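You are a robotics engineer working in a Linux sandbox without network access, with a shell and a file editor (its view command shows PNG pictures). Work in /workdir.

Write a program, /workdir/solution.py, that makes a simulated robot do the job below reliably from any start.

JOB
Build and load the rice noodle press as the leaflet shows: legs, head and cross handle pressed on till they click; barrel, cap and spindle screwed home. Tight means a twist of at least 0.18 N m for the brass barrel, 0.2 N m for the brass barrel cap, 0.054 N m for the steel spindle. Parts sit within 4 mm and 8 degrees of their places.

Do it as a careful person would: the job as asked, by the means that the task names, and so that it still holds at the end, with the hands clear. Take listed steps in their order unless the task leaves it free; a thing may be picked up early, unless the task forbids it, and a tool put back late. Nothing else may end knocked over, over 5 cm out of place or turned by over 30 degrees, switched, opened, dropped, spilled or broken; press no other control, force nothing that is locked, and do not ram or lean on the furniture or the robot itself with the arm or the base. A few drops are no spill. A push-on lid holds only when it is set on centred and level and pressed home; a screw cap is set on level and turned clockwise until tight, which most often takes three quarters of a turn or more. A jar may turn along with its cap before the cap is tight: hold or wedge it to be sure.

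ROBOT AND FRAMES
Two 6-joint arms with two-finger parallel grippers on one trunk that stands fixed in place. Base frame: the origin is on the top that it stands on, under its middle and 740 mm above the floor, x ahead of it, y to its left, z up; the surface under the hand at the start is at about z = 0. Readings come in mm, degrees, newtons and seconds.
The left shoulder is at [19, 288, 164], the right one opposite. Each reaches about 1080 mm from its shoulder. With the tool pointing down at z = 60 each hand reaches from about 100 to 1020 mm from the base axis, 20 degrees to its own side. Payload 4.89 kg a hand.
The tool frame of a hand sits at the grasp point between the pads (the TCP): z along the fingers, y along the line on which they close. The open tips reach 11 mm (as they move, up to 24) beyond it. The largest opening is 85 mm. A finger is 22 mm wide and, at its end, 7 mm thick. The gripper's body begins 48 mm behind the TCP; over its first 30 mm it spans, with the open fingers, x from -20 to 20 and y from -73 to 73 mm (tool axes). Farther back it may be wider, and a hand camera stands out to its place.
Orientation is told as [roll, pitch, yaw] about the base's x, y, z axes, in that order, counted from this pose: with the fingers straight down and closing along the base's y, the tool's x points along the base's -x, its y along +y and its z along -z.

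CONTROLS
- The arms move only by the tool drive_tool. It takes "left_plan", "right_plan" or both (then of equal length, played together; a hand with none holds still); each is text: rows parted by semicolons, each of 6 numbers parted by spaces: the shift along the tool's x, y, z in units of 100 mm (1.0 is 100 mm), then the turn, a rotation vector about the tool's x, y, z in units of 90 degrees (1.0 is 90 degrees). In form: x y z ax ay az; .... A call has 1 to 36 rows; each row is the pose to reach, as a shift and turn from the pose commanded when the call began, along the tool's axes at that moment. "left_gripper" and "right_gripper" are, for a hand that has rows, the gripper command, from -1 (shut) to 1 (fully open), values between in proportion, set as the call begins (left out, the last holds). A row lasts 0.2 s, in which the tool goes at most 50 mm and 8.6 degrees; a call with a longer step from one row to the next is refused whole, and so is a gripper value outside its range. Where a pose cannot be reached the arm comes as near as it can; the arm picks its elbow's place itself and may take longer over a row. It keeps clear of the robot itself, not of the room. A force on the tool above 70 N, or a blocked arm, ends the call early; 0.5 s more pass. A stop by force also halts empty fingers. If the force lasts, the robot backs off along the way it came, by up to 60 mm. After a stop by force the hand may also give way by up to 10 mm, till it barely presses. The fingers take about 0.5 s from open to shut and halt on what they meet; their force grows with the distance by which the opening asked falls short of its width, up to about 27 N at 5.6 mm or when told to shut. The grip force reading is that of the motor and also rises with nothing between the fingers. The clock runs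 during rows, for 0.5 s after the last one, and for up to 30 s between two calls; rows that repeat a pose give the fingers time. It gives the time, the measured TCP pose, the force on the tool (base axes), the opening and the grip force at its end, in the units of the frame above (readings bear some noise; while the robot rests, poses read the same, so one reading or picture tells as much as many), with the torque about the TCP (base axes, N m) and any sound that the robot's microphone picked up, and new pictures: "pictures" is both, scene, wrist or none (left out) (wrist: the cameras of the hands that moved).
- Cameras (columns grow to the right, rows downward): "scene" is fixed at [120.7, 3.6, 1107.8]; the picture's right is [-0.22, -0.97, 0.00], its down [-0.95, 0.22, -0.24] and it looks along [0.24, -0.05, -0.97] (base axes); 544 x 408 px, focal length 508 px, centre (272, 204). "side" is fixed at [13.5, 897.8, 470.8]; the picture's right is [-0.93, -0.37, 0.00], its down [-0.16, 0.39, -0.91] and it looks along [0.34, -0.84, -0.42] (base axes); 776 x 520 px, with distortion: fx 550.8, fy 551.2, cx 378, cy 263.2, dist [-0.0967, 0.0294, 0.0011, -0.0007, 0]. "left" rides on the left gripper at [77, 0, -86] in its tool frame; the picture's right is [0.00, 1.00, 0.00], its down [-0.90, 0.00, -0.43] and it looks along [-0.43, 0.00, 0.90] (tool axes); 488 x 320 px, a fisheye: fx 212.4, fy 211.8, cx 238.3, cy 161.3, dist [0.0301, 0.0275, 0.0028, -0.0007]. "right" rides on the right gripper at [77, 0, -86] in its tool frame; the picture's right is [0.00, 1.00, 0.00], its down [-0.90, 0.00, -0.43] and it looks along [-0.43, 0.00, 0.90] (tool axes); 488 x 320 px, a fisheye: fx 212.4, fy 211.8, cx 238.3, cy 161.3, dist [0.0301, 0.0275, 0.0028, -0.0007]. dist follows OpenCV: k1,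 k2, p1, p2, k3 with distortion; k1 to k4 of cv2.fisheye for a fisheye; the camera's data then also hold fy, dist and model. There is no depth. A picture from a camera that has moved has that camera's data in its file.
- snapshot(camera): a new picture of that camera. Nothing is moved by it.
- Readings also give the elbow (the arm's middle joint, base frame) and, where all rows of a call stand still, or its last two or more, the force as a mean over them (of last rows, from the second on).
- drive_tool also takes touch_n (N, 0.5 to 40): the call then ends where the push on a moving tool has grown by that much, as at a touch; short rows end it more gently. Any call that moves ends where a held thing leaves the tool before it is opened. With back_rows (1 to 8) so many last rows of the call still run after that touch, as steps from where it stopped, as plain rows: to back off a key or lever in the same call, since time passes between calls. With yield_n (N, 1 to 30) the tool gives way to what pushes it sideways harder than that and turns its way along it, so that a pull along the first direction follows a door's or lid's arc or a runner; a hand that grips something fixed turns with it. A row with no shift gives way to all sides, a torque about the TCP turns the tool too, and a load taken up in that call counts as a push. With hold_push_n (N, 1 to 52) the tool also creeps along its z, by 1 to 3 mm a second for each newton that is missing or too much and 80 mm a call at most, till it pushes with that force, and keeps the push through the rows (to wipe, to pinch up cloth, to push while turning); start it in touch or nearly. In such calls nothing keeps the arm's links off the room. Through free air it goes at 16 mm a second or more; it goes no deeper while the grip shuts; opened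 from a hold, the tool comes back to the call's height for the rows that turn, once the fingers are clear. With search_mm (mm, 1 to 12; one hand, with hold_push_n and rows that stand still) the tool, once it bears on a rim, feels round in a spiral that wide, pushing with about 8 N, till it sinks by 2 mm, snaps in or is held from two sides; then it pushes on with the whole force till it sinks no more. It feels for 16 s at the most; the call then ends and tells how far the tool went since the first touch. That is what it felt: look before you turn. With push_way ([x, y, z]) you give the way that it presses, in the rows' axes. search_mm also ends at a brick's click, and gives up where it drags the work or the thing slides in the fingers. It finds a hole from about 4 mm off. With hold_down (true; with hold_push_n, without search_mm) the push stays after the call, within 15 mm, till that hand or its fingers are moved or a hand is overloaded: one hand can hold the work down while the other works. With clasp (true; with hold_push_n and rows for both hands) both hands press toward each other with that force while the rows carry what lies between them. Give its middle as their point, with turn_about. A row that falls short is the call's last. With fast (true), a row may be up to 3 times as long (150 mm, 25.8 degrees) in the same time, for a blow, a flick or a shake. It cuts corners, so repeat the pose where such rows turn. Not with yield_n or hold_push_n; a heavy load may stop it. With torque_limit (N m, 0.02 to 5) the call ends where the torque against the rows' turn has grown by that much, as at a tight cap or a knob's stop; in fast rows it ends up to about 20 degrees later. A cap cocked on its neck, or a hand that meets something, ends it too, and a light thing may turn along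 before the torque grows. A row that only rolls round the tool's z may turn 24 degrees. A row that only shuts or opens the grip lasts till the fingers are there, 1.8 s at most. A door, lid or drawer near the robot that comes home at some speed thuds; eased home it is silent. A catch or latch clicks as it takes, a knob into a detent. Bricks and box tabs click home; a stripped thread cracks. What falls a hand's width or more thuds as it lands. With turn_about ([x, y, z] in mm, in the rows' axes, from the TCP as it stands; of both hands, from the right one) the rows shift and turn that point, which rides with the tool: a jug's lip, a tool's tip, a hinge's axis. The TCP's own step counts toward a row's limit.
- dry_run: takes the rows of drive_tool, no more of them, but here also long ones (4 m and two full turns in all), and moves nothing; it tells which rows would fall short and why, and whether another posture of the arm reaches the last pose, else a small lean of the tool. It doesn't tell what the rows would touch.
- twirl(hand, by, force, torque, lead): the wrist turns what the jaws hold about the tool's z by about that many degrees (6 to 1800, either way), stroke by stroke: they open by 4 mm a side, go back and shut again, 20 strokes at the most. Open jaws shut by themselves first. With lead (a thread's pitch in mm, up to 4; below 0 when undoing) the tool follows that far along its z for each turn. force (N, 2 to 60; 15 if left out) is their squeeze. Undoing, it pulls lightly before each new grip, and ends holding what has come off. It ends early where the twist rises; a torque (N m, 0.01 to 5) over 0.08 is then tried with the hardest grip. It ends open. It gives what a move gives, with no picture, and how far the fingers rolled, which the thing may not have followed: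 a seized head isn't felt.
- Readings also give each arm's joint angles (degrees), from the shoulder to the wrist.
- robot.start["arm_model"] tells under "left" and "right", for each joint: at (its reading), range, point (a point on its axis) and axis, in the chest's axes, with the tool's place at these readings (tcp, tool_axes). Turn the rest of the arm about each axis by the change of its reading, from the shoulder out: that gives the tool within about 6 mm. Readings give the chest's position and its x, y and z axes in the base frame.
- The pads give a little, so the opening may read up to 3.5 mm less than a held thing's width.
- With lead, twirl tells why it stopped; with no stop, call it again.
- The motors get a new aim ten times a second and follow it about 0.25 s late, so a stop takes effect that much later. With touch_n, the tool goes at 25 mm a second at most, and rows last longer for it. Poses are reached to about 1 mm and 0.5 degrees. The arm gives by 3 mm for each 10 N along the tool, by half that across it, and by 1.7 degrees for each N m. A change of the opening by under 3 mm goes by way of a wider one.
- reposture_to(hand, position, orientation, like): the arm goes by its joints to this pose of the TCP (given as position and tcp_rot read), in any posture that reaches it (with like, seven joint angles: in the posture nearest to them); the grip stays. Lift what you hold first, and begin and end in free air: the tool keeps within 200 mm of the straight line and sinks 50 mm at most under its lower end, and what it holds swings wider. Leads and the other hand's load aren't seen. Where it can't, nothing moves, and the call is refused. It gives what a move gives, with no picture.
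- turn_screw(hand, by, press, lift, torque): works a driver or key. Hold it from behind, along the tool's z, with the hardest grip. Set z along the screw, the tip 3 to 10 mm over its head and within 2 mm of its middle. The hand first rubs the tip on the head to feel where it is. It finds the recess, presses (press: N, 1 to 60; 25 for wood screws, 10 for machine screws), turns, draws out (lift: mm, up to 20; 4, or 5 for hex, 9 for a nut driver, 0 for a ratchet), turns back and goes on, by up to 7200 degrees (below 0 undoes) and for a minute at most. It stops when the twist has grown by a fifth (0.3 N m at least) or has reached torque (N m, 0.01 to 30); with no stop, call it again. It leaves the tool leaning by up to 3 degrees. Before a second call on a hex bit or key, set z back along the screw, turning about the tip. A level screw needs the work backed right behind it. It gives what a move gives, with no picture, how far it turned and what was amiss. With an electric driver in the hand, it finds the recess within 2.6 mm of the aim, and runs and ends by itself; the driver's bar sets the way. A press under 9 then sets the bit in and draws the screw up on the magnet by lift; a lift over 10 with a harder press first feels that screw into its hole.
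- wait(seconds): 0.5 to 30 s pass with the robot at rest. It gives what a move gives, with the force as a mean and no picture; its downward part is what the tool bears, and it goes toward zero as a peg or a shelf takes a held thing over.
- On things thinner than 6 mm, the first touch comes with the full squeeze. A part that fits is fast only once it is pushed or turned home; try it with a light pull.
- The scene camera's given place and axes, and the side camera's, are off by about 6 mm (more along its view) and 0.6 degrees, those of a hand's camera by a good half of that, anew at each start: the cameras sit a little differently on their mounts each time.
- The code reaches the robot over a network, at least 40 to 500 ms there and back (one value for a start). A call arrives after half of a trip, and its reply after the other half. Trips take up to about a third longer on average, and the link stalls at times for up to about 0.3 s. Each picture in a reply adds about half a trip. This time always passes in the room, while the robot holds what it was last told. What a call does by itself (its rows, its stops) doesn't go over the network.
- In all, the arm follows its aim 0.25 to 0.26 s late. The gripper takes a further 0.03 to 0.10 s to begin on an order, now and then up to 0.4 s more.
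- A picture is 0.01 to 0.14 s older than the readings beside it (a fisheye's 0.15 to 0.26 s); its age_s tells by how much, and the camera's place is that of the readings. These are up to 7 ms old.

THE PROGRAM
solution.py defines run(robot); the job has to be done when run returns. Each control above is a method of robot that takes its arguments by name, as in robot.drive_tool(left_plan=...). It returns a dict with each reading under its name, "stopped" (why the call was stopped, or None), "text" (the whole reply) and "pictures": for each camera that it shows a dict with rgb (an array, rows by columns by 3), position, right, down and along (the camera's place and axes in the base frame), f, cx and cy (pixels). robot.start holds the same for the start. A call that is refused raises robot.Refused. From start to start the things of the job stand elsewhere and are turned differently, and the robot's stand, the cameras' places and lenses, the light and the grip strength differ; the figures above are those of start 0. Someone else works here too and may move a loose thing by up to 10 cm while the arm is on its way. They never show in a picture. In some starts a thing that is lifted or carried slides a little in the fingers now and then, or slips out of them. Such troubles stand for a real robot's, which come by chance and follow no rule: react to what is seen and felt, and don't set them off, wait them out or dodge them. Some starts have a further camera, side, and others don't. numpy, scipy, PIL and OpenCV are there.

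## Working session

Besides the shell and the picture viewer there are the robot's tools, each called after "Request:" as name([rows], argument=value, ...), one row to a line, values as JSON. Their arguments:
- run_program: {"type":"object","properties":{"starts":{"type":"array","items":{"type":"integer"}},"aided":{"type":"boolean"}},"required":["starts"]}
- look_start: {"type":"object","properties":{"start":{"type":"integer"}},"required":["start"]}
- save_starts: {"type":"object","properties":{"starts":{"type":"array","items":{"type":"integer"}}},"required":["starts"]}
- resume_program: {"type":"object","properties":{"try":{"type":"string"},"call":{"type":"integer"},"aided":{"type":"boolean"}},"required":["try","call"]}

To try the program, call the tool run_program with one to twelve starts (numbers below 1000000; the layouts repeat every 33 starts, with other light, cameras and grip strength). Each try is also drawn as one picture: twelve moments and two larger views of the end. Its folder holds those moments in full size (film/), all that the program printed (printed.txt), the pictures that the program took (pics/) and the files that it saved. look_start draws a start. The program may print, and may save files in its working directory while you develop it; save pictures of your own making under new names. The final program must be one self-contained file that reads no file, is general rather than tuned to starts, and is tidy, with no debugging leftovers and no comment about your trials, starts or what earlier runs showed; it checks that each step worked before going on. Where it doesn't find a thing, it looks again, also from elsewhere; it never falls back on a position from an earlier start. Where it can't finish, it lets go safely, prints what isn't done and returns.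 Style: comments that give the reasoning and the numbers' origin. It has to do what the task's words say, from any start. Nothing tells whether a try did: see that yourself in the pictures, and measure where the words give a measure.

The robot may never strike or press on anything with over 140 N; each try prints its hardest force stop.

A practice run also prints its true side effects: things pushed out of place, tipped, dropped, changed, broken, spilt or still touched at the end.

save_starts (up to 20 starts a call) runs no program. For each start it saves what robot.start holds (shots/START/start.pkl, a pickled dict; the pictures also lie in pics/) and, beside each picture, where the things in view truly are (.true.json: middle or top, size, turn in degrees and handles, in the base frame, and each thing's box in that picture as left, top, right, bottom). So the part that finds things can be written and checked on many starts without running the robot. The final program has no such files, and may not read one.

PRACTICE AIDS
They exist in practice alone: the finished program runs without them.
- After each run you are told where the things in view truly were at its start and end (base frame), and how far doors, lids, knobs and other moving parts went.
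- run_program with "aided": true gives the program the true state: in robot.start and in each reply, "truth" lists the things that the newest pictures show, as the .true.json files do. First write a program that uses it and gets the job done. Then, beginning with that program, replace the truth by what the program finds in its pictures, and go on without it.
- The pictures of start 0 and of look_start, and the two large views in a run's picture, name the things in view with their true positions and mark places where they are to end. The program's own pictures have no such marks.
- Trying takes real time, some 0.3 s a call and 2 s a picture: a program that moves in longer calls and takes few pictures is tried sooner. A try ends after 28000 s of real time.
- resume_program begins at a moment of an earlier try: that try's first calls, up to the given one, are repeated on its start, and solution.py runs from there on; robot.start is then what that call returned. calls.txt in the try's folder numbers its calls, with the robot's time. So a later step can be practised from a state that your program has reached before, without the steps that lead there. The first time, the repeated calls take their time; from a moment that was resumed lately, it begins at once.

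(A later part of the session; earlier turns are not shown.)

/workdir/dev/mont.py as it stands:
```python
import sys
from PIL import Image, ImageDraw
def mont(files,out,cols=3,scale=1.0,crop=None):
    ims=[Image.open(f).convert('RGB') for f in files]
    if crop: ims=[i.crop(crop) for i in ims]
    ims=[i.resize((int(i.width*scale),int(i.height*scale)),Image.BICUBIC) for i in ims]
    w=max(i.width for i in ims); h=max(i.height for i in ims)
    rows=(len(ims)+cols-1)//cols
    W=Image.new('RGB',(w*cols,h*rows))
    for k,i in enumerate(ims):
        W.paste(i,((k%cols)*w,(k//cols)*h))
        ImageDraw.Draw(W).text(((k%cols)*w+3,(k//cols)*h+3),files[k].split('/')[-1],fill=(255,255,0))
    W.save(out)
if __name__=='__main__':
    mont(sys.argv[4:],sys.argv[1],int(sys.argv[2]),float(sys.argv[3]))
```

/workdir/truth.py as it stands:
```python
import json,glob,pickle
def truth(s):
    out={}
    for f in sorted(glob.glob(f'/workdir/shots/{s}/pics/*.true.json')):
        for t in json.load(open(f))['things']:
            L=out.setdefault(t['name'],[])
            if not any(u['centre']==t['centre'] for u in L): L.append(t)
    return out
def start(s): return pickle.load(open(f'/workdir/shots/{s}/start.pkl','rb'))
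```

View /workdir/runs/043_start1021/film.png

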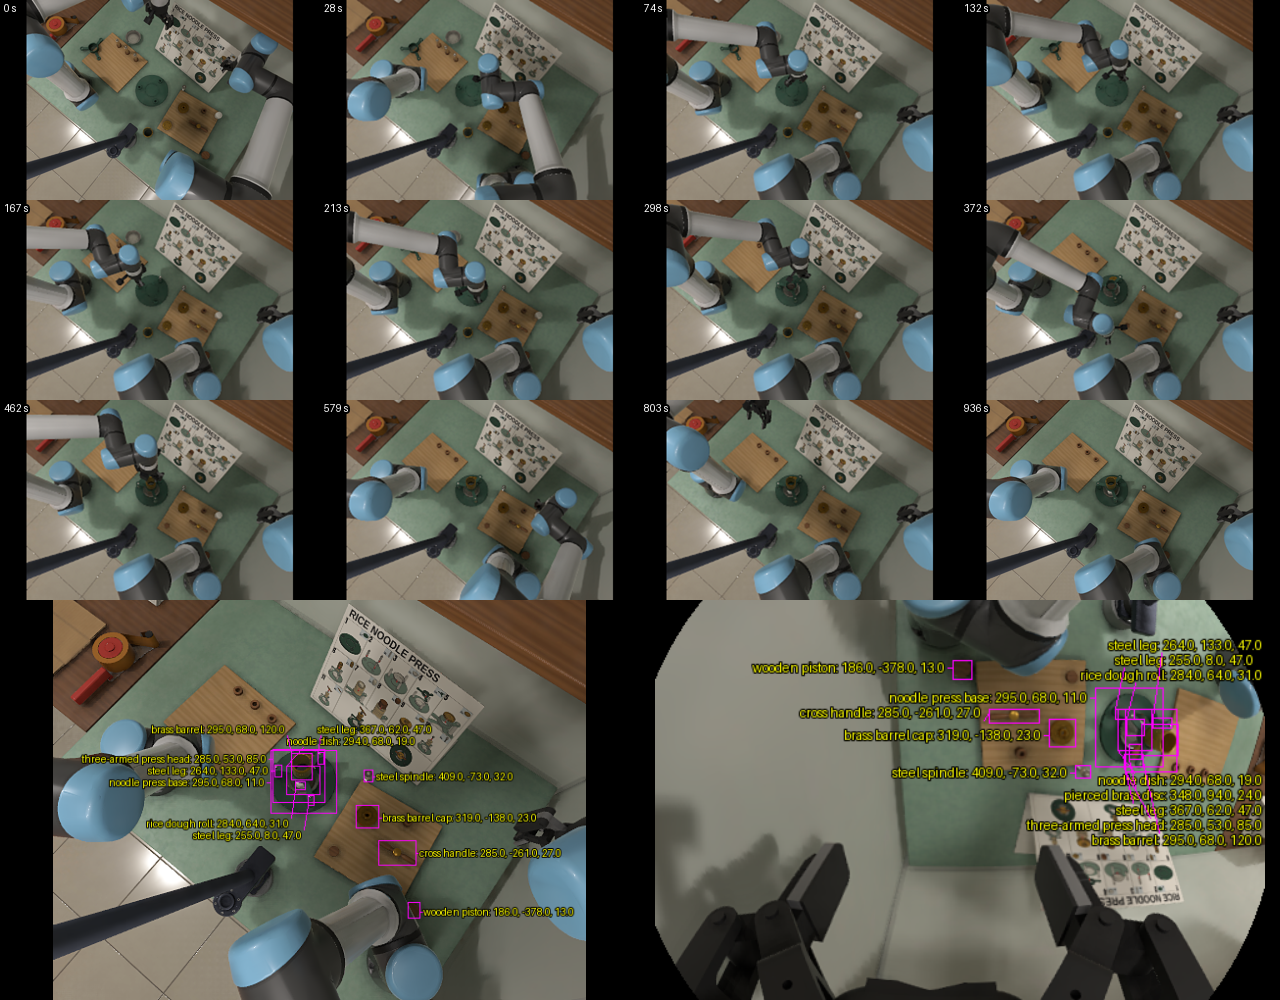

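```bash
cd /workdir && cat src/s6_job.py
```

```text
# ---------------------------------------------------------------------------------- the bench

# Tool place, pitch and yaw for the right hand's first look round; the left hand's are mirrored.
# The last two turn the camera about, which shows up the error of its mount.
SURVEY = [((440, -325, 260), 5, 0), ((370, -320, 220), 30, 0), ((350, -220, 220), 30, 0),
          ((420, -200, 250), 0, 0), ((350, -110, 220), 30, 0), ((400, -60, 250), 0, 0),
          ((330, -60, 160), -10, -70), ((330, -60, 160), 10, 130)]
LEGS = ("leg 1", "leg 2", "leg 3")
# The boards have holders for these parts; they are looked for there first.
POSTS = [*zip(LEGS, ["left board"] * 3, HOLDERS),
         ("disc", "right board", DISC_POST), ("handle", "right board", HANDLE_POST)]
LEAFLET_ORDER = (*LEGS, "dish", "head", "disc", "barrel", "dough", "piston", "cap", "spindle", "handle")


def kind_of(name):
    return "leg" if name in LEGS else name


class Bench:
    """Keeps track of where things are, by looking with the hands' cameras."""

    def __init__(self, robot):
        self.room, self.readings = Room(), dict(robot.start, clicked=0)
        self.things = self.room.things
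        self.arms = [Arm(robot, side, self.room, self.readings) for side in SIDES]
        self.arms[0].other, self.arms[1].other = self.arms[::-1]
        self.built = {}  # the parts in the press, with their poses on the base
        self.doubted, self.fallen = set(), set()
        self.overview = []

    def others(self, name):
        return [thing for other, thing in self.things.items() if other not in self.doubted | {name}]

    def sweep(self, offset=0 * Z):
        views = []
        for arm in self.arms[::-1]:
            for place, pitch, yaw in SURVEY:
                mirror = MIRROR[arm.side]
                pose = tool_pose((place + offset) * mirror, 0, pitch, yaw * mirror[1])
                joints = solve_arm(arm.side, pose)
                if joints is None:
                    continue
                slack, things, _ = arm.clearance(joints, FULL_OPEN, planning=True)
                if slack[0] > 0 and things[0] > 25:
                    views.append(arm.look_from(pose))
        return views

    def votes(self, views, centre=400 * X, reach=900.0):
        """Votes over the table round a centre, and how likely a thing is at each of their places."""
        low = np.maximum(centre - reach, (30, self.room.right_edge, 0))
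        high = np.minimum(centre + reach, (BACK_WALL, self.room.left_edge + 80, 0))
        votes = Votes(views, (*low[:2], 3), (*high[:2], 88), 4)
        places = votes.points[1]
        # Close to the wall or the leaflet, pale votes are most likely their own.
        return votes, np.clip(self.room.fixed_distance(places) / 30 - 0.3, 0, 1) \
            * (places[..., 1] < self.room.left_edge + 10) * (foot_distance(places) > FOOT_RADIUS)

    def find_leaflet(self, views):
        leaflet = find("leaflet", Votes(views, (400, -480, 10), (760, 480, 270), 12), [])
        if leaflet:
            self.things["leaflet"] = leaflet

    def survey(self):
        views = self.overview = self.sweep()
        for arm in self.arms:
            learn_table_colour([view for view in views if view.camera is arm.camera])
        self.room.right_edge, self.room.left_edge = table_edges(views)
        self.find_leaflet(views)
        # The base and the boards are plain enough to be found with the cameras as given. Fitted in
        # all views at once, they show the error of the mounts; then they are found anew.
        for least in (0.1, FAIR_SCORE):
            votes, allowed = self.votes(views)
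            y = votes.points[0, ..., 1]
            found = {name: find(name, votes, self.others(name), allowed * side, least=least)
                     for name, side in (("base", True), ("left board", y > 0), ("right board", y < 0))}
            adjust([thing for thing in found.values() if thing], views,
                   cameras=[arm.camera for arm in self.arms], blurs=(4, 2, 1, 0.6))
        for name, thing in found.items():
            self.take_note(name, thing)
        for name, board, post in POSTS:
            if board in self.things:
                kind = kind_of(name)
                thing = Thing(kind, self.things[board].pose @ post @ shift(0, 0, POST_LEVELS[kind]))
                thing.views, near = list(views), nearest_views(thing, views, 4)
                adjust([thing], near, self.others(name))
                if rate(thing, near, self.others(name)) > FAIR_SCORE:
                    self.take_note(name, thing)
        # Large and distinct parts first, so that their votes don't mislead the search for the rest.
        for name in ("head", "dish", "barrel", "cap", "disc", "handle", "piston", "dough", "spindle",
                     *LEGS):
            if name not in self.things:
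                self.take_note(name, find(kind_of(name), votes, self.others(name), allowed))

    def take_note(self, name, thing):
        """Keeps a thing's new pose, or with None comes to doubt the old. Returns which it was."""
        if thing is None:
            self.doubted.add(name)
            return False
        self.doubted.discard(name)
        old = self.things.get(name)
        if name == "base" and old:  # keep the sockets' numbers
            change = yaw_of(inverse(old.pose) @ thing.pose)
            thing.pose = thing.pose @ turn((wrap(change, 120) - change) * Z)
            for part, place in self.built.items():
                self.things[part].pose = thing.pose @ place
        elif thing.kind in ("barrel", "dough", "piston") and tilt_of(thing.pose) > 45:
            # The ends look alike. What has toppled points away from where it stood, or from the
            # board over whose edge it went.
            stood = old or self.things.get("left board" if thing.centre[1] > 0 else "right board", thing)
            top = old.pose[:3, 2] if old and tilt_of(old.pose) > 45 else thing.centre - stood.centre
            if thing.pose[:3, 2] @ (top * (X + Y)) < 0:
                thing.pose = end_over_end(thing)
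        self.things[name] = thing
        return True

    def look_at(self, target, views=(), distance=205.0, along=None):
        """A new view of the target from another direction than these views have, in a list."""
        seen_from = [unit(target - view.eye) for view in views]
        arms = [arm for arm in self.arms if arm.load] or self.arms
        choices = [(*arm.viewpoint(target, seen_from, distance, along), arm) for arm in arms]
        _, pose, arm = min(choices, key=lambda choice: choice[0])
        return [] if pose is None else [arm.look_from(pose)]

    def search_round(self, name, centre, reach, rounds):
        """Looks for a thing round a point, from two new sides in each round."""
        views = []
        for k in range(rounds):
            for _ in range(2):
                views += self.look_at(centre * (X + Y) + 20 * Z, views, 175 + reach / 2 + 40 * k)
            votes, allowed = self.votes(views, centre, reach + 60 * k)
            if views and self.take_note(name, find(kind_of(name), votes, self.others(name), allowed,
                                                   name in self.fallen)):
                return True
        return False

    def search(self, name):
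        """Looks for a thing round its last place; then all over the bench, and from near at
        whatever has its colour there."""
        kind, old, tried = kind_of(name), self.things.get(name), []
        if old and self.search_round(name, old.centre, 130 + old.radius, 2):
            return
        for offset in (0 * Z, np.array([40, -50, 30]), np.array([-20, 50, -20])):
            views = self.sweep(offset) if old or offset.any() else self.overview
            self.find_leaflet(views)  # a falling part may have pushed it back
            votes, allowed = self.votes(views)
            if self.take_note(name, find(kind, votes, self.others(name), allowed, name in self.fallen)):
                return
            seeds = votes.seeds(kind, resting_poses(kind, name in self.fallen), allowed, self.others(name))
            new = (seed for seed in seeds if all(gap(seed.pose, pose) > 70 for pose in tried))
            for seed in itertools.islice(new, 3):
                tried.append(seed.pose)
                if self.search_round(name, seed.centre, 40 + seed.radius, 1):
                    return
        raise Lost(f"the {name} is nowhere to be seen")

    def clear_doubts(self):
        for name in sorted(self.doubted, key=lambda name: (name not in FIXTURES, name)):
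            self.search(name)

    def inspect(self, name):
        """Two near views from different sides tell how a leaning or lying part really lies."""
        thing, views = self.things[name], []
        for _ in range(2):
            views += self.look_at(thing.centre, views)
        if views:
            votes, allowed = self.votes(views, thing.centre, thing.radius + 30)
            fits = [fit_from(thing, views, self.others(name)),
                    find(thing.kind, votes, self.others(name), allowed, name in self.fallen)]
            if name in LEGS and tilt_of(thing.pose) > 45:  # only its thicker pin clicks into the base
                fits.append(fit_from(Thing("leg", end_over_end(fits[0])), views, self.others(name)))
            fits = [fit for fit in fits if fit is not None and fit.score > FAIR_SCORE]
            if self.take_note(name, max(fits, key=lambda fit: fit.weight, default=None)):
                if name == "handle":
                    self.find_socket()
                if name == "barrel" and tilt_of(self.things[name].pose) > 45:
                    self.find_top()
        self.things[name].inspected = True

    def find_top(self):
        """Only the barrel's top takes the cap, and a fall may have turned it end over end."""
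        barrel = self.things["barrel"]
        aside = unit(np.cross(Z, barrel.pose[:3, 2]))
        views = [view for way in (0.45, 0, -0.45)
                 for view in self.look_at(barrel.centre, distance=185, along=way * aside - Z)]
        adjust([barrel], views, self.others("barrel"), blurs=(1.0, 0.6))
        if sum(rib_offsets(barrel, views)) < -0.15:
            barrel.pose = end_over_end(barrel)

    def find_socket(self):
        """The handle's outline hardly tells which way up it lies; the dark socket in its foot does,
        seen from either side of the bar. If that shows nowhere, it is underneath."""
        handle, others = self.things["handle"], self.others("handle")
        bar = handle.pose[:3, 0]
        aside, level = unit(np.cross(Z, bar)), shift(handle.centre)
        level[:3, :3] = np.array([bar, aside, np.cross(bar, aside)]).T
        views = [view for way in (aside, -aside) for view in self.look_at(handle.centre, along=way - Z)]
        trials = [Thing("handle", level @ turn(roll * X) @ shift(-handle.high / 2 * Z))
                  for roll in (0, 90, 180, 270)]
        for trial in trials:
            trial.play, trial.views = np.diag([2, 2, 2, 1, 1, 3]), views + handle.views
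            adjust([trial], views + nearest_views(trial, handle.views, 2), others)
        # A true socket gives 0.05 or more in each view that faces it; plain brass hardly ever does.
        darkness = [min(socket_darkness(trial, views), default=0) for trial in trials]
        self.things["handle"] = trials[np.argmax([0.03, *darkness[1:]])]

    def as_seen(self, name, view):
        """The thing as this view alone places it, within a few mm of where it was; or None if
        too little of it would show."""
        thing, others = self.things[name], self.others(name)
        scans = scans_of(thing, [view], others, 2)
        if not scans or scans[0].count < 25 or scans[0].share < (0.25 if thing.kind in FIXTURES else 0.45):
            return None
        trial = Thing(thing.kind, thing.pose)
        slide(trial, [view], others, grid(6, 6, 0, 2))
        adjust([trial], [view], others, blurs=(1.5, 0.7))
        rate(trial, [view], others)
        return trial

    def confirm(self, name, view):
        """Refines a thing's pose with a new view, or comes to doubt it. While it hasn't moved, the
        older views still hold."""
        thing, others, trial = self.things[name], self.others(name), self.as_seen(name, view)
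        if trial is None:
            return
        still = Thing(thing.kind, thing.pose)
        still.play, still.views, still.inspected = thing.play, [view, *thing.views], thing.inspected
        adjust([still], [view] + nearest_views(still, thing.views, 2), others, blurs=(1.0, 0.6))
        trial.play, trial.views = thing.play, [view]
        best = still if rate(still, [view], others) > 0.75 * trial.score else trial
        self.take_note(name, best if best.score > POOR_SCORE else None)

    def has_gone(self, name, view):
        trial = self.as_seen(name, view)
        return trial is not None and trial.score < NO_SCORE

    def check_neighbours(self, name, view):
        """Anything near enough to have been moved into the hand's way has to be where it was."""
        thing = self.things[name]
        for other, neighbour in list(self.things.items()):
            apart = np.linalg.norm(neighbour.centre - thing.centre) - neighbour.radius - thing.radius
            if other not in (name, "leaflet", *self.built) and apart < 130 and self.has_gone(other, view):
                self.doubted.add(other)

    def fit_load(self, arm, view):
        """Measures how the part sits in the fingers, and returns whether the view shows that. The
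        pads centre it between them; along them it is off a little, unless it has slid or swung."""
        thing, others = self.things[arm.load], self.others(arm.load)
        closing, axis = arm.pose[:3, 1], thing.pose[:3, 0 if arm.width == BAR_WIDTH else 2]
        pivot = apply(arm.pose, (0, 0, tip_reach(arm.opening) - 6))
        axes = np.array([unit(np.cross(closing, axis)), closing, axis])
        moves = np.block([[axes, np.zeros((3, 3))],
                          [np.radians(np.cross(axes, thing.centre - pivot)), axes]]).T
        steps = np.array(list(itertools.product(range(-6, 7, 2), [0], range(-8, 7, 2), [0],
                                                range(-9, 10, 3), [0]))) @ moves.T
        spin = 1.0 * (thing.kind in ("head", "handle", "dish"))
        nod = 3 if thing.kind == "dish" else 0.4  # only pinched at its wall

        def fitted(trial, spreads):
            trial.play = moves * spreads
            adjust([trial], [view], others)
            rate(trial, [view], others)
            return trial

        sway = 0.6 if thing.kind == "barrel" else 1.5  # its foot hardly shows against the brass disc
        best = firm = fitted(Thing(thing.kind, thing.pose), (1, 0.3, 0.5, nod, sway, 2 * spin))
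        for sinks, swings in (((0,), (0,)), ((0, 12, 24, 36), range(-45, 46, 15))):
            trials = [Thing(thing.kind, moved(thing.pose, pivot, np.r_[-sink * axis, swing * closing]))
< truncated lines 270-488 >
...:
                place = places[np.argmin(costs + [5 * other[2, 3] for other in places])]
                break
        if place is None:
            raise Trouble(f"there is no room to put the {name} down")
        arm.travel(shift(0, 0, 60) @ place @ tool)
        self.check_hold(arm)
        self.fit_load(arm, arm.look())
        arm.line(shift(0, 0, 15) @ place @ inverse(arm.hold), 0.3)
        arm.line(shift(0, 0, -22) @ arm.aim, 0.06, touch_n=3)
        self.let_go(arm)
        self.doubted.add(name)
        return False

    def check_seated(self, name, fast=True):
        """Looks whether the part that was let go at the press sits in its place. If it doesn't, it
        is noted where it is, or as lost. One that isn't fast counts as lying loose there."""
        views = [arm.look() for arm in self.arms if not arm.parked]
        if any(self.has_gone("base", view) for view in views):
            self.search("base")
        last, kind, others = self.things[name], kind_of(name), self.others(name)
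        seat = self.nearest_seat(name, last.pose)
        place = self.things["base"].pose @ seat
        # Their mates centre most parts, and one that isn't in stands 7 mm higher at the least.
        within, slant = (6.5, 14) if kind == "dough" else (5, 9) if kind in SUNK else (4.5, 6)
        if kind == "dish":  # nothing centres it, so it is measured finely, from two sides
            views, within = views + self.look_at(place[:3, 3], views), min(3.5, 2.6 + 0.3 * self.goes)
        if kind == "dough" and all(angle_between(view.eye - place[:3, 3], Z) > 20 for view in views):
            views += self.look_at(place[:3, 3] + 60 * Z, along=-Z)
        for attempt in range(4):
            seated = Thing(kind, place)
            seated.play = np.diag([2, 2, 2, 2, 2, 4])
            slide(seated, views, others, grid(yaw=20 * (kind == "handle")))
            adjust([seated], views, others)
            sits = rate(seated, views, others) > POOR_SCORE and tilt_of(seated.pose) < slant \
                and gap(seated.pose, place) < within
            best = seated
            if not sits or seated.score < 1.5 * FAIR_SCORE or not fast:
                tries = [Thing(kind, pose) for pose in caught_poses(last, place)]
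                for near in sorted(tries, key=lambda near: -slide(near, views, others, grid(8, 8, 8)))[:3]:
                    near.play = LOOSE
                    adjust([near], views, others)
                    if rate(near, views, others) > FAIR_SCORE and near.weight > 1.3 * best.weight + 10:
                        best, sits = near, gap(near.pose, place) < within and tilt_of(near.pose) < slant
            if sits and fast:
                self.things[name], self.built[name] = Thing(kind, place), seat
                return True
            if best.score > FAIR_SCORE and len(views) > 1:
                self.things[name], best.play, best.inspected, best.views = best, LOOSE, True, views
                if attempt > 1 or kind not in SUNK or gap(best.pose, place) > 45 or tilt_of(best.pose) > 22:
                    self.correct_aim(best, place)
                    return False
                self.press(best.centre + best.high[2] / 2 * Z, 4)  # it may just have caught on a rim
                views = []
            views += self.look_at(seated.centre, views)
        self.mislay(name)
        return False

    def correct_aim(self, thing, place):
        """A part that has caught on its mate's rim leans toward the hole; the cap, which goes over
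        it, leans away. The next go aims 1 mm, the play between them, nearer to the true middle."""
        if 6 < tilt_of(thing.pose) < 50 and np.hypot(*(thing.centre - place[:3, 3])[:2]) < 12:
            way = unit(thing.pose[:3, 2] * (X + Y)) * (-1 if thing.kind == "cap" else 1)
            self.nudge = 0.7 * self.nudge + way

    def mislay(self, name):
        """The part has fallen; it will be looked for from the spot under its last place."""
        thing = self.things[name]
        thing.pose = shift(0, 0, -lowest(thing)) @ thing.pose
        self.doubted.add(name)
        self.fallen.add(name)

    def screwing_pose(self, arm, name, axis):
        """The arm and the tool's pose, on the seated part, from which a whole stroke is free."""
        part, choices = PARTS[name], []
        for other in self.arms:
            starts = [axis @ grasp_pose(name, Grasp(part.holds[0], azimuth, 0, 0))
                      for azimuth in range(0, 360, 15)]
            rolls = [turn(angle * Z) for angle in np.linspace(0, STROKE + 20, 7)]
            ways = [[shift(0, 0, 60) @ start] + [start @ roll for roll in rolls] for start in starts]
            costs = ways_cost(other, ways, part.width + 10, (name,)) + 30 * (other is not arm)
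            choices.append((costs.min(), other, starts[costs.argmin()]))
        cost, arm, start = min(choices, key=lambda choice: choice[0])
        if np.isinf(cost):
            raise Trouble(f"there is no room to turn the {name}")
        return arm, start

    def screw_home(self, arm, name):
        """Starts the thread as the part is held, then turns it stroke by stroke. Returns whether it
        came tight at the thread's end; if it jams before, it is turned out again."""
        part, thread, pose = PARTS[name], THREADS[name], self.things[name].pose
        middle = (pose[:2, 3] + self.things["base"].pose[:2, 3]) / 2
        travel, turned, twists, tight = 360 * thread.turns, 0.0, [0.0], False
        rows = [pose @ turn(-angle * Z) @ inverse(pose) @ arm.aim
                for angle in np.linspace(0, FIRST_STROKE, 11)[1:]]
        if np.isfinite(ways_cost(arm, [[arm.aim, *rows[3::3]]], part.width, (name,), 0)[0]):
            arm.drive(rows, hold_push_n=4, push_way=arm.downward)
            turned = FIRST_STROKE
        turner, home = self.screwing_pose(arm, name, shift(*middle, part.seat))
        if turner is not arm or angle_between(arm.aim[:3, 2], -Z) > 4:
            self.let_go(arm)
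            turner.travel(shift(0, 0, HOVER) @ home, part.width + GAPE)
            turner.line(shift(0, 0, (travel - turned) * thread.pitch / 360) @ home, 0.2, touch_n=6)
        arm, arm.load = turner, None

        def stroke(angle, squeeze):
            """Takes a new grip and turns; returns the twist at the end, or None with no grip."""
            start = shift(0, 0, max(0, travel - turned) * thread.pitch / 360) @ home
            start = start @ turn(max(0, -angle) * Z)
            arm.set_opening(part.width + 9)
            back = (solve_arm(arm.side, start)[5] - arm.joints[5]) * MIRROR[arm.side][1]
            arm.roll(back, arm.aim[2, 3] - start[2, 3])
            if gap(arm.aim, start) > 2 or turn_between(start, arm.aim) > 1:
                arm.line(start, 0.2, rest=0)
            arm.settle(start)
            arm.set_opening(part.width - squeeze)
            if not self.holds(arm, part.width):
                return None
            arm.roll(angle, angle * thread.pitch / 360 + 1)  # 1 mm more keeps a push of 3 N on it
            return arm.twist(thread.tight / 2)

        while turned < 1.6 * travel and not tight:
            # Near the end the strokes are short: a long one against the stop would wring the legs.
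            angle = np.clip(travel + 30 - turned, 30 if twists[-1] > 0.1 else 50, STROKE)
            # Short of a wide margin, the last strokes are made with the whole squeeze.
            squeeze, margin = (thread.squeeze, 0.06) if turned < travel else (WHOLE_SQUEEZE, 0.015)
            twist = stroke(angle, squeeze)
            if twist is None:
                break
            turned, twists = turned + angle, twists + [twist]
            # The twist sags by a fifth before it is read; two such readings in a row will do too.
            tight = twist > thread.tight + margin or min(twists[-2:]) > max(0.8 * thread.tight, 0.07)
            if not tight and turned > travel + 120 and min(twists[-4:]) > max(thread.tight / 2, 0.07):
                tight, self.unsure = True, (*self.unsure, name)  # it is as tight as this grip gets it
        while tight and 0 < turned < 0.7 * travel and stroke(-STROKE, WHOLE_SQUEEZE) is not None:
            turned -= STROKE
        self.things[name].pose = shift(*middle, part.seat + max(0, travel - turned) * thread.pitch / 360)
        arm.set_opening(part.width + 10)
        arm.back_off()
        return tight and turned > 0.7 * travel

    def press(self, point, force=7.0, way=-Z):
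        """Presses on a point of the press with the shut finger tips; slowly, as the stop takes
        0.25 s. The hand comes and goes well clear of the handle. Returns whether it got there."""
        outward, choices = (point - self.things["base"].centre) * (X + Y), []
        exits = [90 * Z, 45 * (unit(outward) + Z)] if np.linalg.norm(outward) > 20 else [40 * Z]
        for arm in self.arms:
            for lean in (0, 12, 24, 36):
                nears = [shift(-(4 + lean / 4) * way) @ tool for tool in pointing_poses(point, lean)]
                paths = [[shift(share * out + back / 3 * Z) @ near @ shift(0, 0, -back)
                          for back, share in ((0, 0), (18, 0), (36, 0), (36, 0.4), (36, 1))]
                         for near in nears for out in exits]
                costs = ways_cost(arm, paths, 0) + lean
                for k in np.flatnonzero(np.isfinite(costs)):
                    far = np.abs(solve_arm(arm.side, paths[k][-1]) - arm.joints).max()
                    cost = costs[k] + far / 4 + 15 * (not arm.other.parked) - 15 * (k % len(exits))
                    choices.append((cost, arm, paths[k]))
                if costs.min() < lean + 12:
                    break
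        if not choices:
            return False
        _, arm, path = min(choices, key=lambda choice: choice[0])
        try:
            arm.travel(path[-1], 0)
        except Blocked:
            return False
        arm.play(path[::-1], 0.35)
        # Driven straight down, the yielding arm shoves outward with a quarter of its push.
        inward = unit((SHOULDER * MIRROR[arm.side] - point) * (X + Y))
        arm.line(shift(14 * (way - 0.17 * way[2] * inward)) @ path[0], 0.02, touch_n=force)
        arm.play([arm.aim, *path], 0.35)
        return True

    def unclick(self, force):
        """A head that has clicked on slightly twisted keeps the legs aslant, so that they can't
        click. A light push at the barrel's top, from two sides, undoes the joints under it."""
        radius = PARTS["cap" if "cap" in self.built else "barrel"].width / 2 + 9  # with half a finger
        base = self.things["base"].pose
        for side in (0, 180):
            for yaw in side + np.array([0, 30, -30, 60, -60, 90]):
                outward = base[:3, :3] @ heading(yaw)
                if self.press(base[:3, 3] + radius * outward + 148 * Z, force, -outward):
                    break
        self.readings["clicked"] = max(self.readings["clicked"], int("handle" in self.built))

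    def press_joints(self, check_all=False):
        """A push of 2 N from the side undoes a clicked joint, so screwing undoes most of them.
        Each takes again at about 5 N, but only if that goes straight through it. They are pressed
        in turn, the legs first, until the count says that all hold or a round has brought no gain.
        Returns whether all hold."""
        joints = [name for name in self.built if kind_of(name) in CLICKERS]
        spots = [apply(self.things[name].pose, self.things[name].high * Z) for name in joints]
        if "head" in joints:  # on its spokes
            spots[3:4] = [apply(self.things["head"].pose @ spoke, (50, 0, 8.7)) for spoke in SPOKES[::-1]]
        idle = 0
        for k, spot in enumerate(spots * 5):
            clicked = self.readings["clicked"] = min(self.readings["clicked"], len(joints))
            if clicked == len(joints) and k >= 6 * check_all or idle > len(spots):
                break
            self.press(spot)
            idle = idle + 1 if self.readings["clicked"] == clicked else 0
        return self.readings["clicked"] >= len(joints)

    def secure_joints(self, last):
        """Presses the joints home. If the count stays short, one is stuck or a snap went unheard;
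        both are put right by undoing them all and beginning again."""
        holds = self.press_joints(last)
        for force in (7, 8, 9, 9, 9)[:5 if last else "barrel" in self.built]:
            if not holds:
                self.unclick(force)
                holds = self.press_joints(last)
        return holds

    def free_hands(self, name, slipped):
        """After a go at a part has gone wrong: empties the hands and finds out where the part is.
        Returns whether it happens to sit in its place."""
        for arm in self.arms:
            arm.aim = arm.pose
        arm = next((arm for arm in self.arms if arm.load), None)
        if arm is None:
            self.doubted.add(name)
            return False
        arm.load = None if slipped else name
        if arm.pose[2, 3] < 300:
            arm.line(shift(0, 0, 30) @ arm.aim, 0.3)
        if not slipped:
            return self.set_aside(arm)
        if np.hypot(*(self.things[name].centre - self.things["base"].centre)[:2]) < 90:
            arm.set_opening(FULL_OPEN)
            return self.check_seated(name, name not in THREADS)
        self.mislay(name)
        return False

    def fit_part(self, name):
        trouble, self.nudge = None, 0 * Z
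        for self.goes in range(8):
            try:
                if trouble and self.free_hands(name, isinstance(trouble, Slipped)):
                    return
                trouble = None
                if self.put_in(name):
                    return
            except Lost:
                raise
            except Trouble as latest:
                trouble = latest
        raise trouble or Trouble(f"the {name} would not go into its place")

    def build(self):
        self.survey()
        for name in LEAFLET_ORDER:
            self.fit_part(name)
            # A joint that doesn't take now is pressed again after each of the later parts.
            holds = self.secure_joints(name == LEAFLET_ORDER[-1])
        if not holds:
            raise Trouble("by the sounds, a clicked joint is still loose")
        if self.unsure:
            raise Trouble(f"the fingers slid on the {' and the '.join(self.unsure)} short of tight")


def run(robot):
    job = Job(robot)
    try:
        job.build()
    except Exception as trouble:  # whatever it is, the hands are to be left empty and clear
        missing = [name for name in LEAFLET_ORDER if name not in job.built]
        print(f"Not done: {trouble}. Not yet in the press: {', '.join(missing) or 'nothing'}.")
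        with contextlib.suppress(Trouble):
            if any(arm.load for arm in job.arms):
                job.free_hands(missing[0], isinstance(trouble, Slipped))
    for arm in job.arms:
        with contextlib.suppress(Trouble):
            arm.park()
```

```bash
cd /workdir && sed -n 268,490p src/s6_job.py
```

```text
        for sinks, swings in (((0,), (0,)), ((0, 12, 24, 36), range(-45, 46, 15))):
            trials = [Thing(thing.kind, moved(thing.pose, pivot, np.r_[-sink * axis, swing * closing]))
                      for sink in sinks if sink < 0.6 * thing.high[2] for swing in swings]
            for trial in sorted(trials, key=lambda trial: -slide(trial, [view], others, steps))[:3]:
                fitted(trial, (4, 0.3, 5, nod, 8, 3 * spin))
                if trial.score > max(FAIR_SCORE, 1.25 * firm.score + 0.1) and trial.weight > best.weight:
                    best = trial
            if best.score > POOR_SCORE:
                break
        thing.pose, thing.score = best.pose, best.score
        arm.hold = inverse(arm.pose) @ best.pose
        return best.score > NO_SCORE


# ---------------------------------------------------------------------------------- the job

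STROKE = 174.0  # just under the half turn that one call can make
WHOLE_SQUEEZE = 11.0  # well past the 5.6 mm at which the fingers' force is at its most


def caught_poses(thing, place):
    """The poses, other than its place, in which a part that was let go may rest on the press."""
    poses = [moved(pose, thing.centre, np.r_[0, 0, 0, lean]) for pose in (place, thing.pose)
             for lean in (0 * Z, *15 * heading(np.arange(0, 360, 60)))]
    if thing.kind in SUNK:  # wedged aslant in its mate's mouth
        mouth = shift(*place[:2, 3], PARTS[thing.kind].rim + 5)
        poses += [mouth @ turn(45 * way) @ shift(-thing.high / 2 * Z)
                  for way in heading(np.arange(0, 360, 30))]
    return poses


class Job(Bench):
    goes = 0  # how many goes at the present part have failed
    nudge = 0 * Z  # and what they have shown about the aim
    unsure = ()  # the screwed parts on which the fingers slid short of the twist that is asked for

    def seats(self, name):
        """The poses on the base that the part may take."""
        part = PARTS[kind_of(name)]
        # The leaflet shows the handle square to the line from the middle to one leg.
        frame = SOCKETS[LEGS.index(name)] if name in LEGS else turn(90 * Z * (name == "handle"))
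        return [frame @ shift(0, 0, part.seat) @ turn(yaw * Z) for yaw in range(0, 360, part.symmetry)]

    def plan(self, name, shunned):
        """A move into the press; failing that, to a free spot where the part is handier.
        Returns the plan, or None, and whether it leads into the press."""
        thing = self.things[name]
        ends = [thing.pose]
        if thing.kind in REVERSIBLE:
            ends = [end for end in (thing.pose, end_over_end(thing)) if end[2, 2] > -0.5]
        for in_press in (True, False):
            for thing.pose in ends:
                seats = [self.things["base"].pose @ seat for seat in self.seats(name)]
                for places in [seats] if in_press else handier_places(self.room, name):
                    plan = plan_move(self.arms, name, places, in_press, shunned)
                    if plan.arm:
                        return plan, in_press
        return None, False

    def shove(self, name):
        """Slides a part that can't be grasped where it is into the open."""
        rims = self.things[name].surface(4.0)
        self.room.nook = max(self.room.nook, self.room.right_edge - rims[:, 1].min())
        if name in self.fallen and self.room.fixed_distance(rims).min() < 4:
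            self.find_leaflet(self.sweep())  # the part may have pushed it back
            if self.plan(name, ())[0]:
                return
        arm, start, end, width = plan_shove(self.arms, name)
        wide, narrow = (width + GAPE, width - 5) if width else (0, 0)
        arm.travel(start @ shift(0, 0, -HOVER), wide)
        if arm.line(start, 0.15, touch_n=5)["arrived"]:
            arm.settle(start)
            arm.set_opening(narrow)
            arm.line(end, 0.07, touch_n=8)
            arm.set_opening(wide)
        arm.back_off(50)
        self.doubted.add(name)

    def take(self, name):
        """Picks the part up and returns the plan that it is held for."""
        shunned, kind = [], kind_of(name)
        for _ in range(10):
            self.clear_doubts()
            if not self.things[name].inspected and (self.things[name].play is LOOSE or name in self.fallen):
                self.inspect(name)
                continue
            plan, in_press = self.plan(name, shunned)
            if plan is None:
                self.shove(name)
                continue
            arm, grasp = plan.arm, grasp_pose(kind, plan.grasp)
            planned = self.things[name].pose @ grasp
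            width = BAR_WIDTH if plan.grasp.hold in BAR_HOLDS else PARTS[kind].width
            try:
                arm.travel(planned @ shift(0, 0, -HOVER), width + GAPE)
            except Blocked:
                shunned.append((arm.side, plan.grasp.tilt))
                continue
            view = arm.look()
            self.confirm(name, view)
            self.check_neighbours(name, view)
            tool = self.things[name].pose @ grasp
            if self.doubted or gap(tool, planned) > 8 or np.isinf(pick_costs(arm, name, [tool])[0]):
                continue
            if self.grip(arm, tool, width):
                arm.load, arm.hold, arm.width = name, inverse(grasp), width
                self.things[name].views = []
                self.lift(arm)
                return plan, in_press
            arm.set_opening(width + GAPE)
            arm.back_off()
            shunned.append((arm.side, plan.grasp.tilt))
            self.doubted.add(name)
        raise Trouble(f"the {name} could not be picked up")

    def grip(self, arm, tool, width):
        """Comes down round a part, feeling for anything in the way, and shuts the fingers."""
        arm.line(tool @ shift(0, 0, -HOVER + 15), 0.5, rest=0)
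        if not arm.line(tool, 0.15, touch_n=6)["arrived"]:
            return False
        arm.settle(tool)
        arm.set_opening(0)
        return self.holds(arm, width)

    def lift(self, arm):
        """A part that lies against an arm's foot would catch on it, so it is drawn 20 mm clear."""
        rims = self.things[arm.load].surface(4.0)
        foot = SHOULDER * MIRROR["left" if rims[0, 1] > 0 else "right"]
        outward = min((rims - foot) * (X + Y), key=np.linalg.norm)
        aside = unit(outward) * max(0, FOOT_RADIUS + 20 - np.linalg.norm(outward))
        arm.line(shift((5 if aside.any() else 20) * Z + aside) @ arm.aim, 0.2, rest=0)
        arm.line(shift(0, 0, 70) @ arm.aim, 0.5)
        self.check_hold(arm)

    def holds(self, arm, width):
        # Empty fingers read 0.2 mm, the dish's wall 4; the pads give by up to 3.5 mm.
        return abs(arm.opening - width) < 3.5 if width else 1.2 < arm.opening < 8

    def check_hold(self, arm):
        if not self.holds(arm, arm.width):
            raise Slipped(f"the {arm.load} has slipped out of the fingers")

    def let_go(self, arm):
        arm.load = None
        arm.set_opening(arm.width + (GAPE if arm.width == 0 else 10))
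        arm.back_off()

    def bring(self, arm, name, seat):
        """Carries the part to just over its mate; returns the tool's pose with the part seated."""
        part = PARTS[kind_of(name)]
        for _ in range(4):
            planned = self.things["base"].pose @ seat @ inverse(arm.hold)
            arm.travel(shift(0, 0, part.rim - part.seat + 45) @ planned)
            self.check_hold(arm)
            view = arm.look()
            if not self.fit_load(arm, view) and self.goes < 2:
                raise Trouble(f"the {name} is not in the fingers as it was taken")
            self.confirm("base", view)
            self.clear_doubts()
            base = self.things["base"].pose
            seated = shift(self.nudge) @ base @ seat @ inverse(arm.hold)
            if gap(seated, planned) < 8 and turn_between(seated, planned) < 8:
                near = shift(0, 0, part.rim - part.seat + 5) @ seated
                arm.line(shift(0, 0, 12) @ near, 0.3, rest=0)
                if arm.line(near, 0.1, touch_n=4)["arrived"]:
                    arm.settle(near, 0.45)
                return seated
            seats = self.seats(name)
            costs = place_costs(arm, name, [base @ other for other in seats], inverse(arm.hold), True)
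            if np.isinf(costs).all():
                raise Trouble(f"the {name} can't be put in as it is held")
            seat = seats[np.argmin(costs + [0.2 * turn_between(seat, other) for other in seats])]
        raise Trouble("the press is not where it was seen")

    def lower(self, arm, seated):
        """Lowers the part until it touches or is as deep as the fingers can take it. If it bears
        on the rim, it feels for the hole. Returns whether it is in."""
        kind = kind_of(arm.load)
        goal = seated[2, 3] + let_go_height(kind, inverse(arm.hold)) - PARTS[kind].seat
        touch, slack = 12 if kind in CLICKERS else 4, 6 if kind == "dish" else 3
        arm.line(shift(0, 0, goal - 3 - arm.pose[2, 3]) @ arm.aim, 0.06, touch_n=touch)
        if arm.pose[2, 3] > goal + slack and kind != "dish":
            arm.drive([arm.aim] * 3, hold_push_n=max(touch, 9), search_mm=3.5, push_way=arm.downward)
            if kind == "barrel":  # if it has given way in the fingers, it would topple off the rim
                self.fit_load(arm, arm.look())
                barrel = self.things[kind].pose
                if tilt_of(barrel) > 5 or barrel[2, 3] > PARTS[kind].rim - 0.5:
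                    return False
        self.check_hold(arm)
        return arm.pose[2, 3] < goal + slack

    def put_in(self, name):
        """One go at bringing a part from the bench into its place. Returns whether it is there."""
        plan, in_press = self.take(name)
        arm = plan.arm
        if not in_press:
            return self.set_aside(arm, plan.place)
        seat = self.nearest_seat(name, plan.place)
        for _ in range(3):
            if self.lower(arm, self.bring(arm, name, seat)):
                break
            seat = self.nearest_seat(name, self.things[name].pose)
            arm.line(shift(0, 0, 30) @ arm.aim, 0.2)
        else:
            return self.set_aside(arm)
        if name in THREADS:
            return self.check_seated(name, self.screw_home(arm, name))
        self.let_go(arm)
        return self.check_seated(name)

    def nearest_seat(self, name, pose):
        on_base = inverse(self.things["base"].pose) @ pose
        return min(self.seats(name), key=lambda seat: turn_between(seat, on_base))

    def set_aside(self, arm, place=None):
        """Puts the held part down on a free spot."""
        name, tool = arm.load, inverse(arm.hold)
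        for places in handier_places(self.room, name) if place is None else ():
            places += [shift(0, 0, 10) @ other for other in places]  # should the fingers reach lower
            costs = place_costs(arm, name, places, tool, False)
            if np.isfinite(costs).any():
                place = places[np.argmin(costs + [5 * other[2, 3] for other in places])]
                break
```

```bash
cd /workdir && cat dev/seq.py; cat dev/pv.py; head -5 runs/043_start1021/calls.txt; python3 dev/seq.py 043_start1021 130 215 | cut -c1-200
```

```text
# durations of the calls of a run, with the tool's place at each picture
import sys,glob,json,os,numpy as np
d='/workdir/runs/'+sys.argv[1]; P=[f for f in sorted(glob.glob(d+'/pics/*.json')) if '000_' not in f and 'true' not in f]; t0=0; k=0; out=[]
for l in open(d+'/calls.txt'):
    n,t,_,c=l.split()[:4]; t=float(t)
    if c=='snapshot':
        p=json.load(open(P[k])); tcp=np.array(p['position'])+32.3*np.array(p['down'])+110.5*np.array(p['along'])
        s=f"\n#{n} {t:.0f}s {os.path.basename(P[k])[:5]} {tcp.round().astype(int).tolist()}:"; k+=1
    else: s=f'{t-t0:.1f}'+('w' if c=='wait' else '')
    t0=t
    if int(sys.argv[2])<=int(n)<=int(sys.argv[3]): out.append(s)
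print(' '.join(out))
# views from the pics/ of a run without views.pkl
exec(open('/workdir/dev/rv.py').read())
import json
from PIL import Image
from truth import start
def pic_of(f):
    p=json.load(open(f[:-4]+'.json')); p=p.get('camera',p) if isinstance(p.get('camera'),dict) else p
    p['rgb']=np.array(Image.open(f).convert('RGB')); return p
def campose(p):
    g=shift(p['position']); g[:3,:3]=Rotation.from_matrix(np.array([p[n] for n in('right','down','along')],float).T).as_matrix(); return g
class Replay:
    def __init__(s,run):
        s.dir=f'/workdir/runs/{run}/pics/'; st=start(0); s.job=Job(FakeRobot(st))
        s.mount={a.side:inverse(a.pose)@campose(st['pictures'][a.side]) for a in s.job.arms}
        s.names=[os.path.basename(f)[:-4] for f in sorted(glob.glob(s.dir+'*.png')) if '000_' not in f]
    def view(s,name,opening=85):
        name=next(n for n in s.names if n.startswith('%03d'%name)) if isinstance(name,int) else name
        side=name.split('_')[1]; p=pic_of(s.dir+name+'.png'); arm=s.job.arms[SIDES.index(side)]
        tool=campose(p)@inverse(s.mount[side]); j=solve_arm(side,tool); R=s.job.readings
        R[side+'_position']=tool[:3,3]; R[side+'_tcp_rot']=Rotation.from_matrix((tool@DOWN)[:3,:3]).as_euler('xyz',degrees=True)
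        if j is not None: R[side+'_joint angles']=np.insert(j,2,0)
        R[side+'_grip_width']=opening; o=arm.other.side; t=chain(o,PARK)[0][0]
        R[o+'_joint angles']=np.insert(PARK,2,0); R[o+'_position']=t[:3,3]; R[o+'_tcp_rot']=[0,0,0]
        arm.call=lambda *a,**k:dict(pictures={side:p}); v=arm.look(); v.name=name; v.tool=tool; return v
    def survey(s,n=16):
        vs=[s.view(x) for x in s.names[:n]]; s.job.sweep=lambda *a:vs; s.job.survey()
        for n,t in s.job.things.items(): print(n,t.centre.round(1),'%.2f t%.0f y%.0f'%(t.score,tilt_of(t.pose),yaw_of(t.pose)),end='; ')
        print(s.job.doubted,s.job.room.right_edge)
def draw(v,things,scale=2):
    im=cv2.resize(np.array(v.picture['rgb']),None,fx=scale,fy=scale,interpolation=cv2.INTER_CUBIC)
    for t in things:
        pts=t.outline(v.eye,3)[0]; pts=pts[v.sees(pts,[o for o in things if o is not t])]
        for c,r in zip(*v.project(pts)[:2]): cv2.circle(im,(int((c+.5)*scale),int((r+.5)*scale)),1,(255,0,255),-1)
    return im
def restored(run,f):
    r=Replay(run); j=r.job; T,C,e,d=pickle.load(open(f,'rb'))
    j.things.update({n:Thing(k,p) for n,(k,p) in T.items()}); j.room.right_edge,j.room.left_edge=e,e+1170
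    for a,(x,t) in zip(j.arms,C): a.camera.error,a.camera.table=x,t
    return r,j
def build_up_to(j,last):
    for n in LEAFLET_ORDER[:LEAFLET_ORDER.index(last)+1]:
        j.built[n]=j.seats(n)[0]; j.things[n]=Thing(kind_of(n),j.things['base'].pose@j.built[n])
1 4.6 s drive_tool
2 6.9 s drive_tool
3 7.2 s snapshot
4 10.0 s drive_tool
5 10.4 s snapshot
3.4 3.1 2.7 3.2 4.0 3.1 2.7 3.1 4.1 3.1 3.0 3.1 2.6 
#143 333s 172_l [186, -125, 111]: 2.1 3.7 1.2 1.8 1.9 2.3 3.3 2.1 1.7 
#153 354s 184_l [294, 68, 190]: 6.7 1.9 
#156 363s 187_l [92, -71, 134]: 2.0 3.8 1.8 1.9 2.3 5.4 2.3 
#164 383s 196_l [294, 69, 204]: 2.4 2.3 1.1 2.0 3.0 1.8 1.9 1.3 1.3 2.6 1.4 2.5 1.3 1.1 1.8 2.5 1.4 2.5 1.3 1.1 1.3 2.6 1.3 2.5 1.4 2.1 2.5 1.2 2.5 1.4 1.1 1.4 2.6 1.7 2.6 1.3 1.3 1.9 3.0 1.4w 1.4w 1.
#208 462s 244_l [294, 68, 218]: 4.9 3.1 2.1 3.2 4.3 3.1 2.8
```

```bash
cd /workdir && python3 dev/seq.py 043_start1021 100 156 | cut -c1-300; ls runs/043_start1021/pics | grep png | sed -n 20,50p | tr '\n' ' '
```

```text
#100 236s 123_l [246, 44, 90]: 2.5 2.3 1.1 1.1 1.1 2.1 1.3 2.8 
#109 250s 133_l [209, 27, 100]: 3.3 
#111 254s 136_l [294, 69, 125]: 4.6 
#113 259s 138_l [307, 510, 108]: 2.0 3.6 1.4 1.8 1.9 2.4 4.2 
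#121 277s 147_l [298, 68, 152]: 2.4 2.3 1.1 1.1 2.9 1.8 2.7 
#129 292s 156_l [315, 73, 166]: 3.4 3.1 2.7 3.2 4.0 3.1 2.7 3.1 4.1 3.1 3.0 3.1 2.6 
#143 333s 172_l [186, -125, 111]: 2.1 3.7 1.2 1.8 1.9 2.3 3.3 2.1 1.7 
#153 354s 184_l [294, 68, 190]: 6.7 1.9 
#156 363s 187_l [92, -71, 134]:
046_left.png 049_left.png 061_left.png 072_left.png 075_left.png 086_left.png 093_left.png 095_left.png 104_left.png 112_left.png 114_left.png 123_left.png 133_left.png 136_left.png 138_left.png 147_left.png 156_left.png 172_left.png 184_left.png 187_left.png 196_left.png 244_left.png 282_right.png 290_right.png 298_right.png 301_right.png 303_right.png 305_right.png 308_left.png 310_left.png 312_left.png 
```

```bash
cd /workdir && P=runs/043_start1021/pics; python3 dev/mont.py /tmp/m1.png 2 1.5 $P/156_left.png $P/172_left.png $P/184_left.png $P/196_left.png
```

```text
(no output)
```

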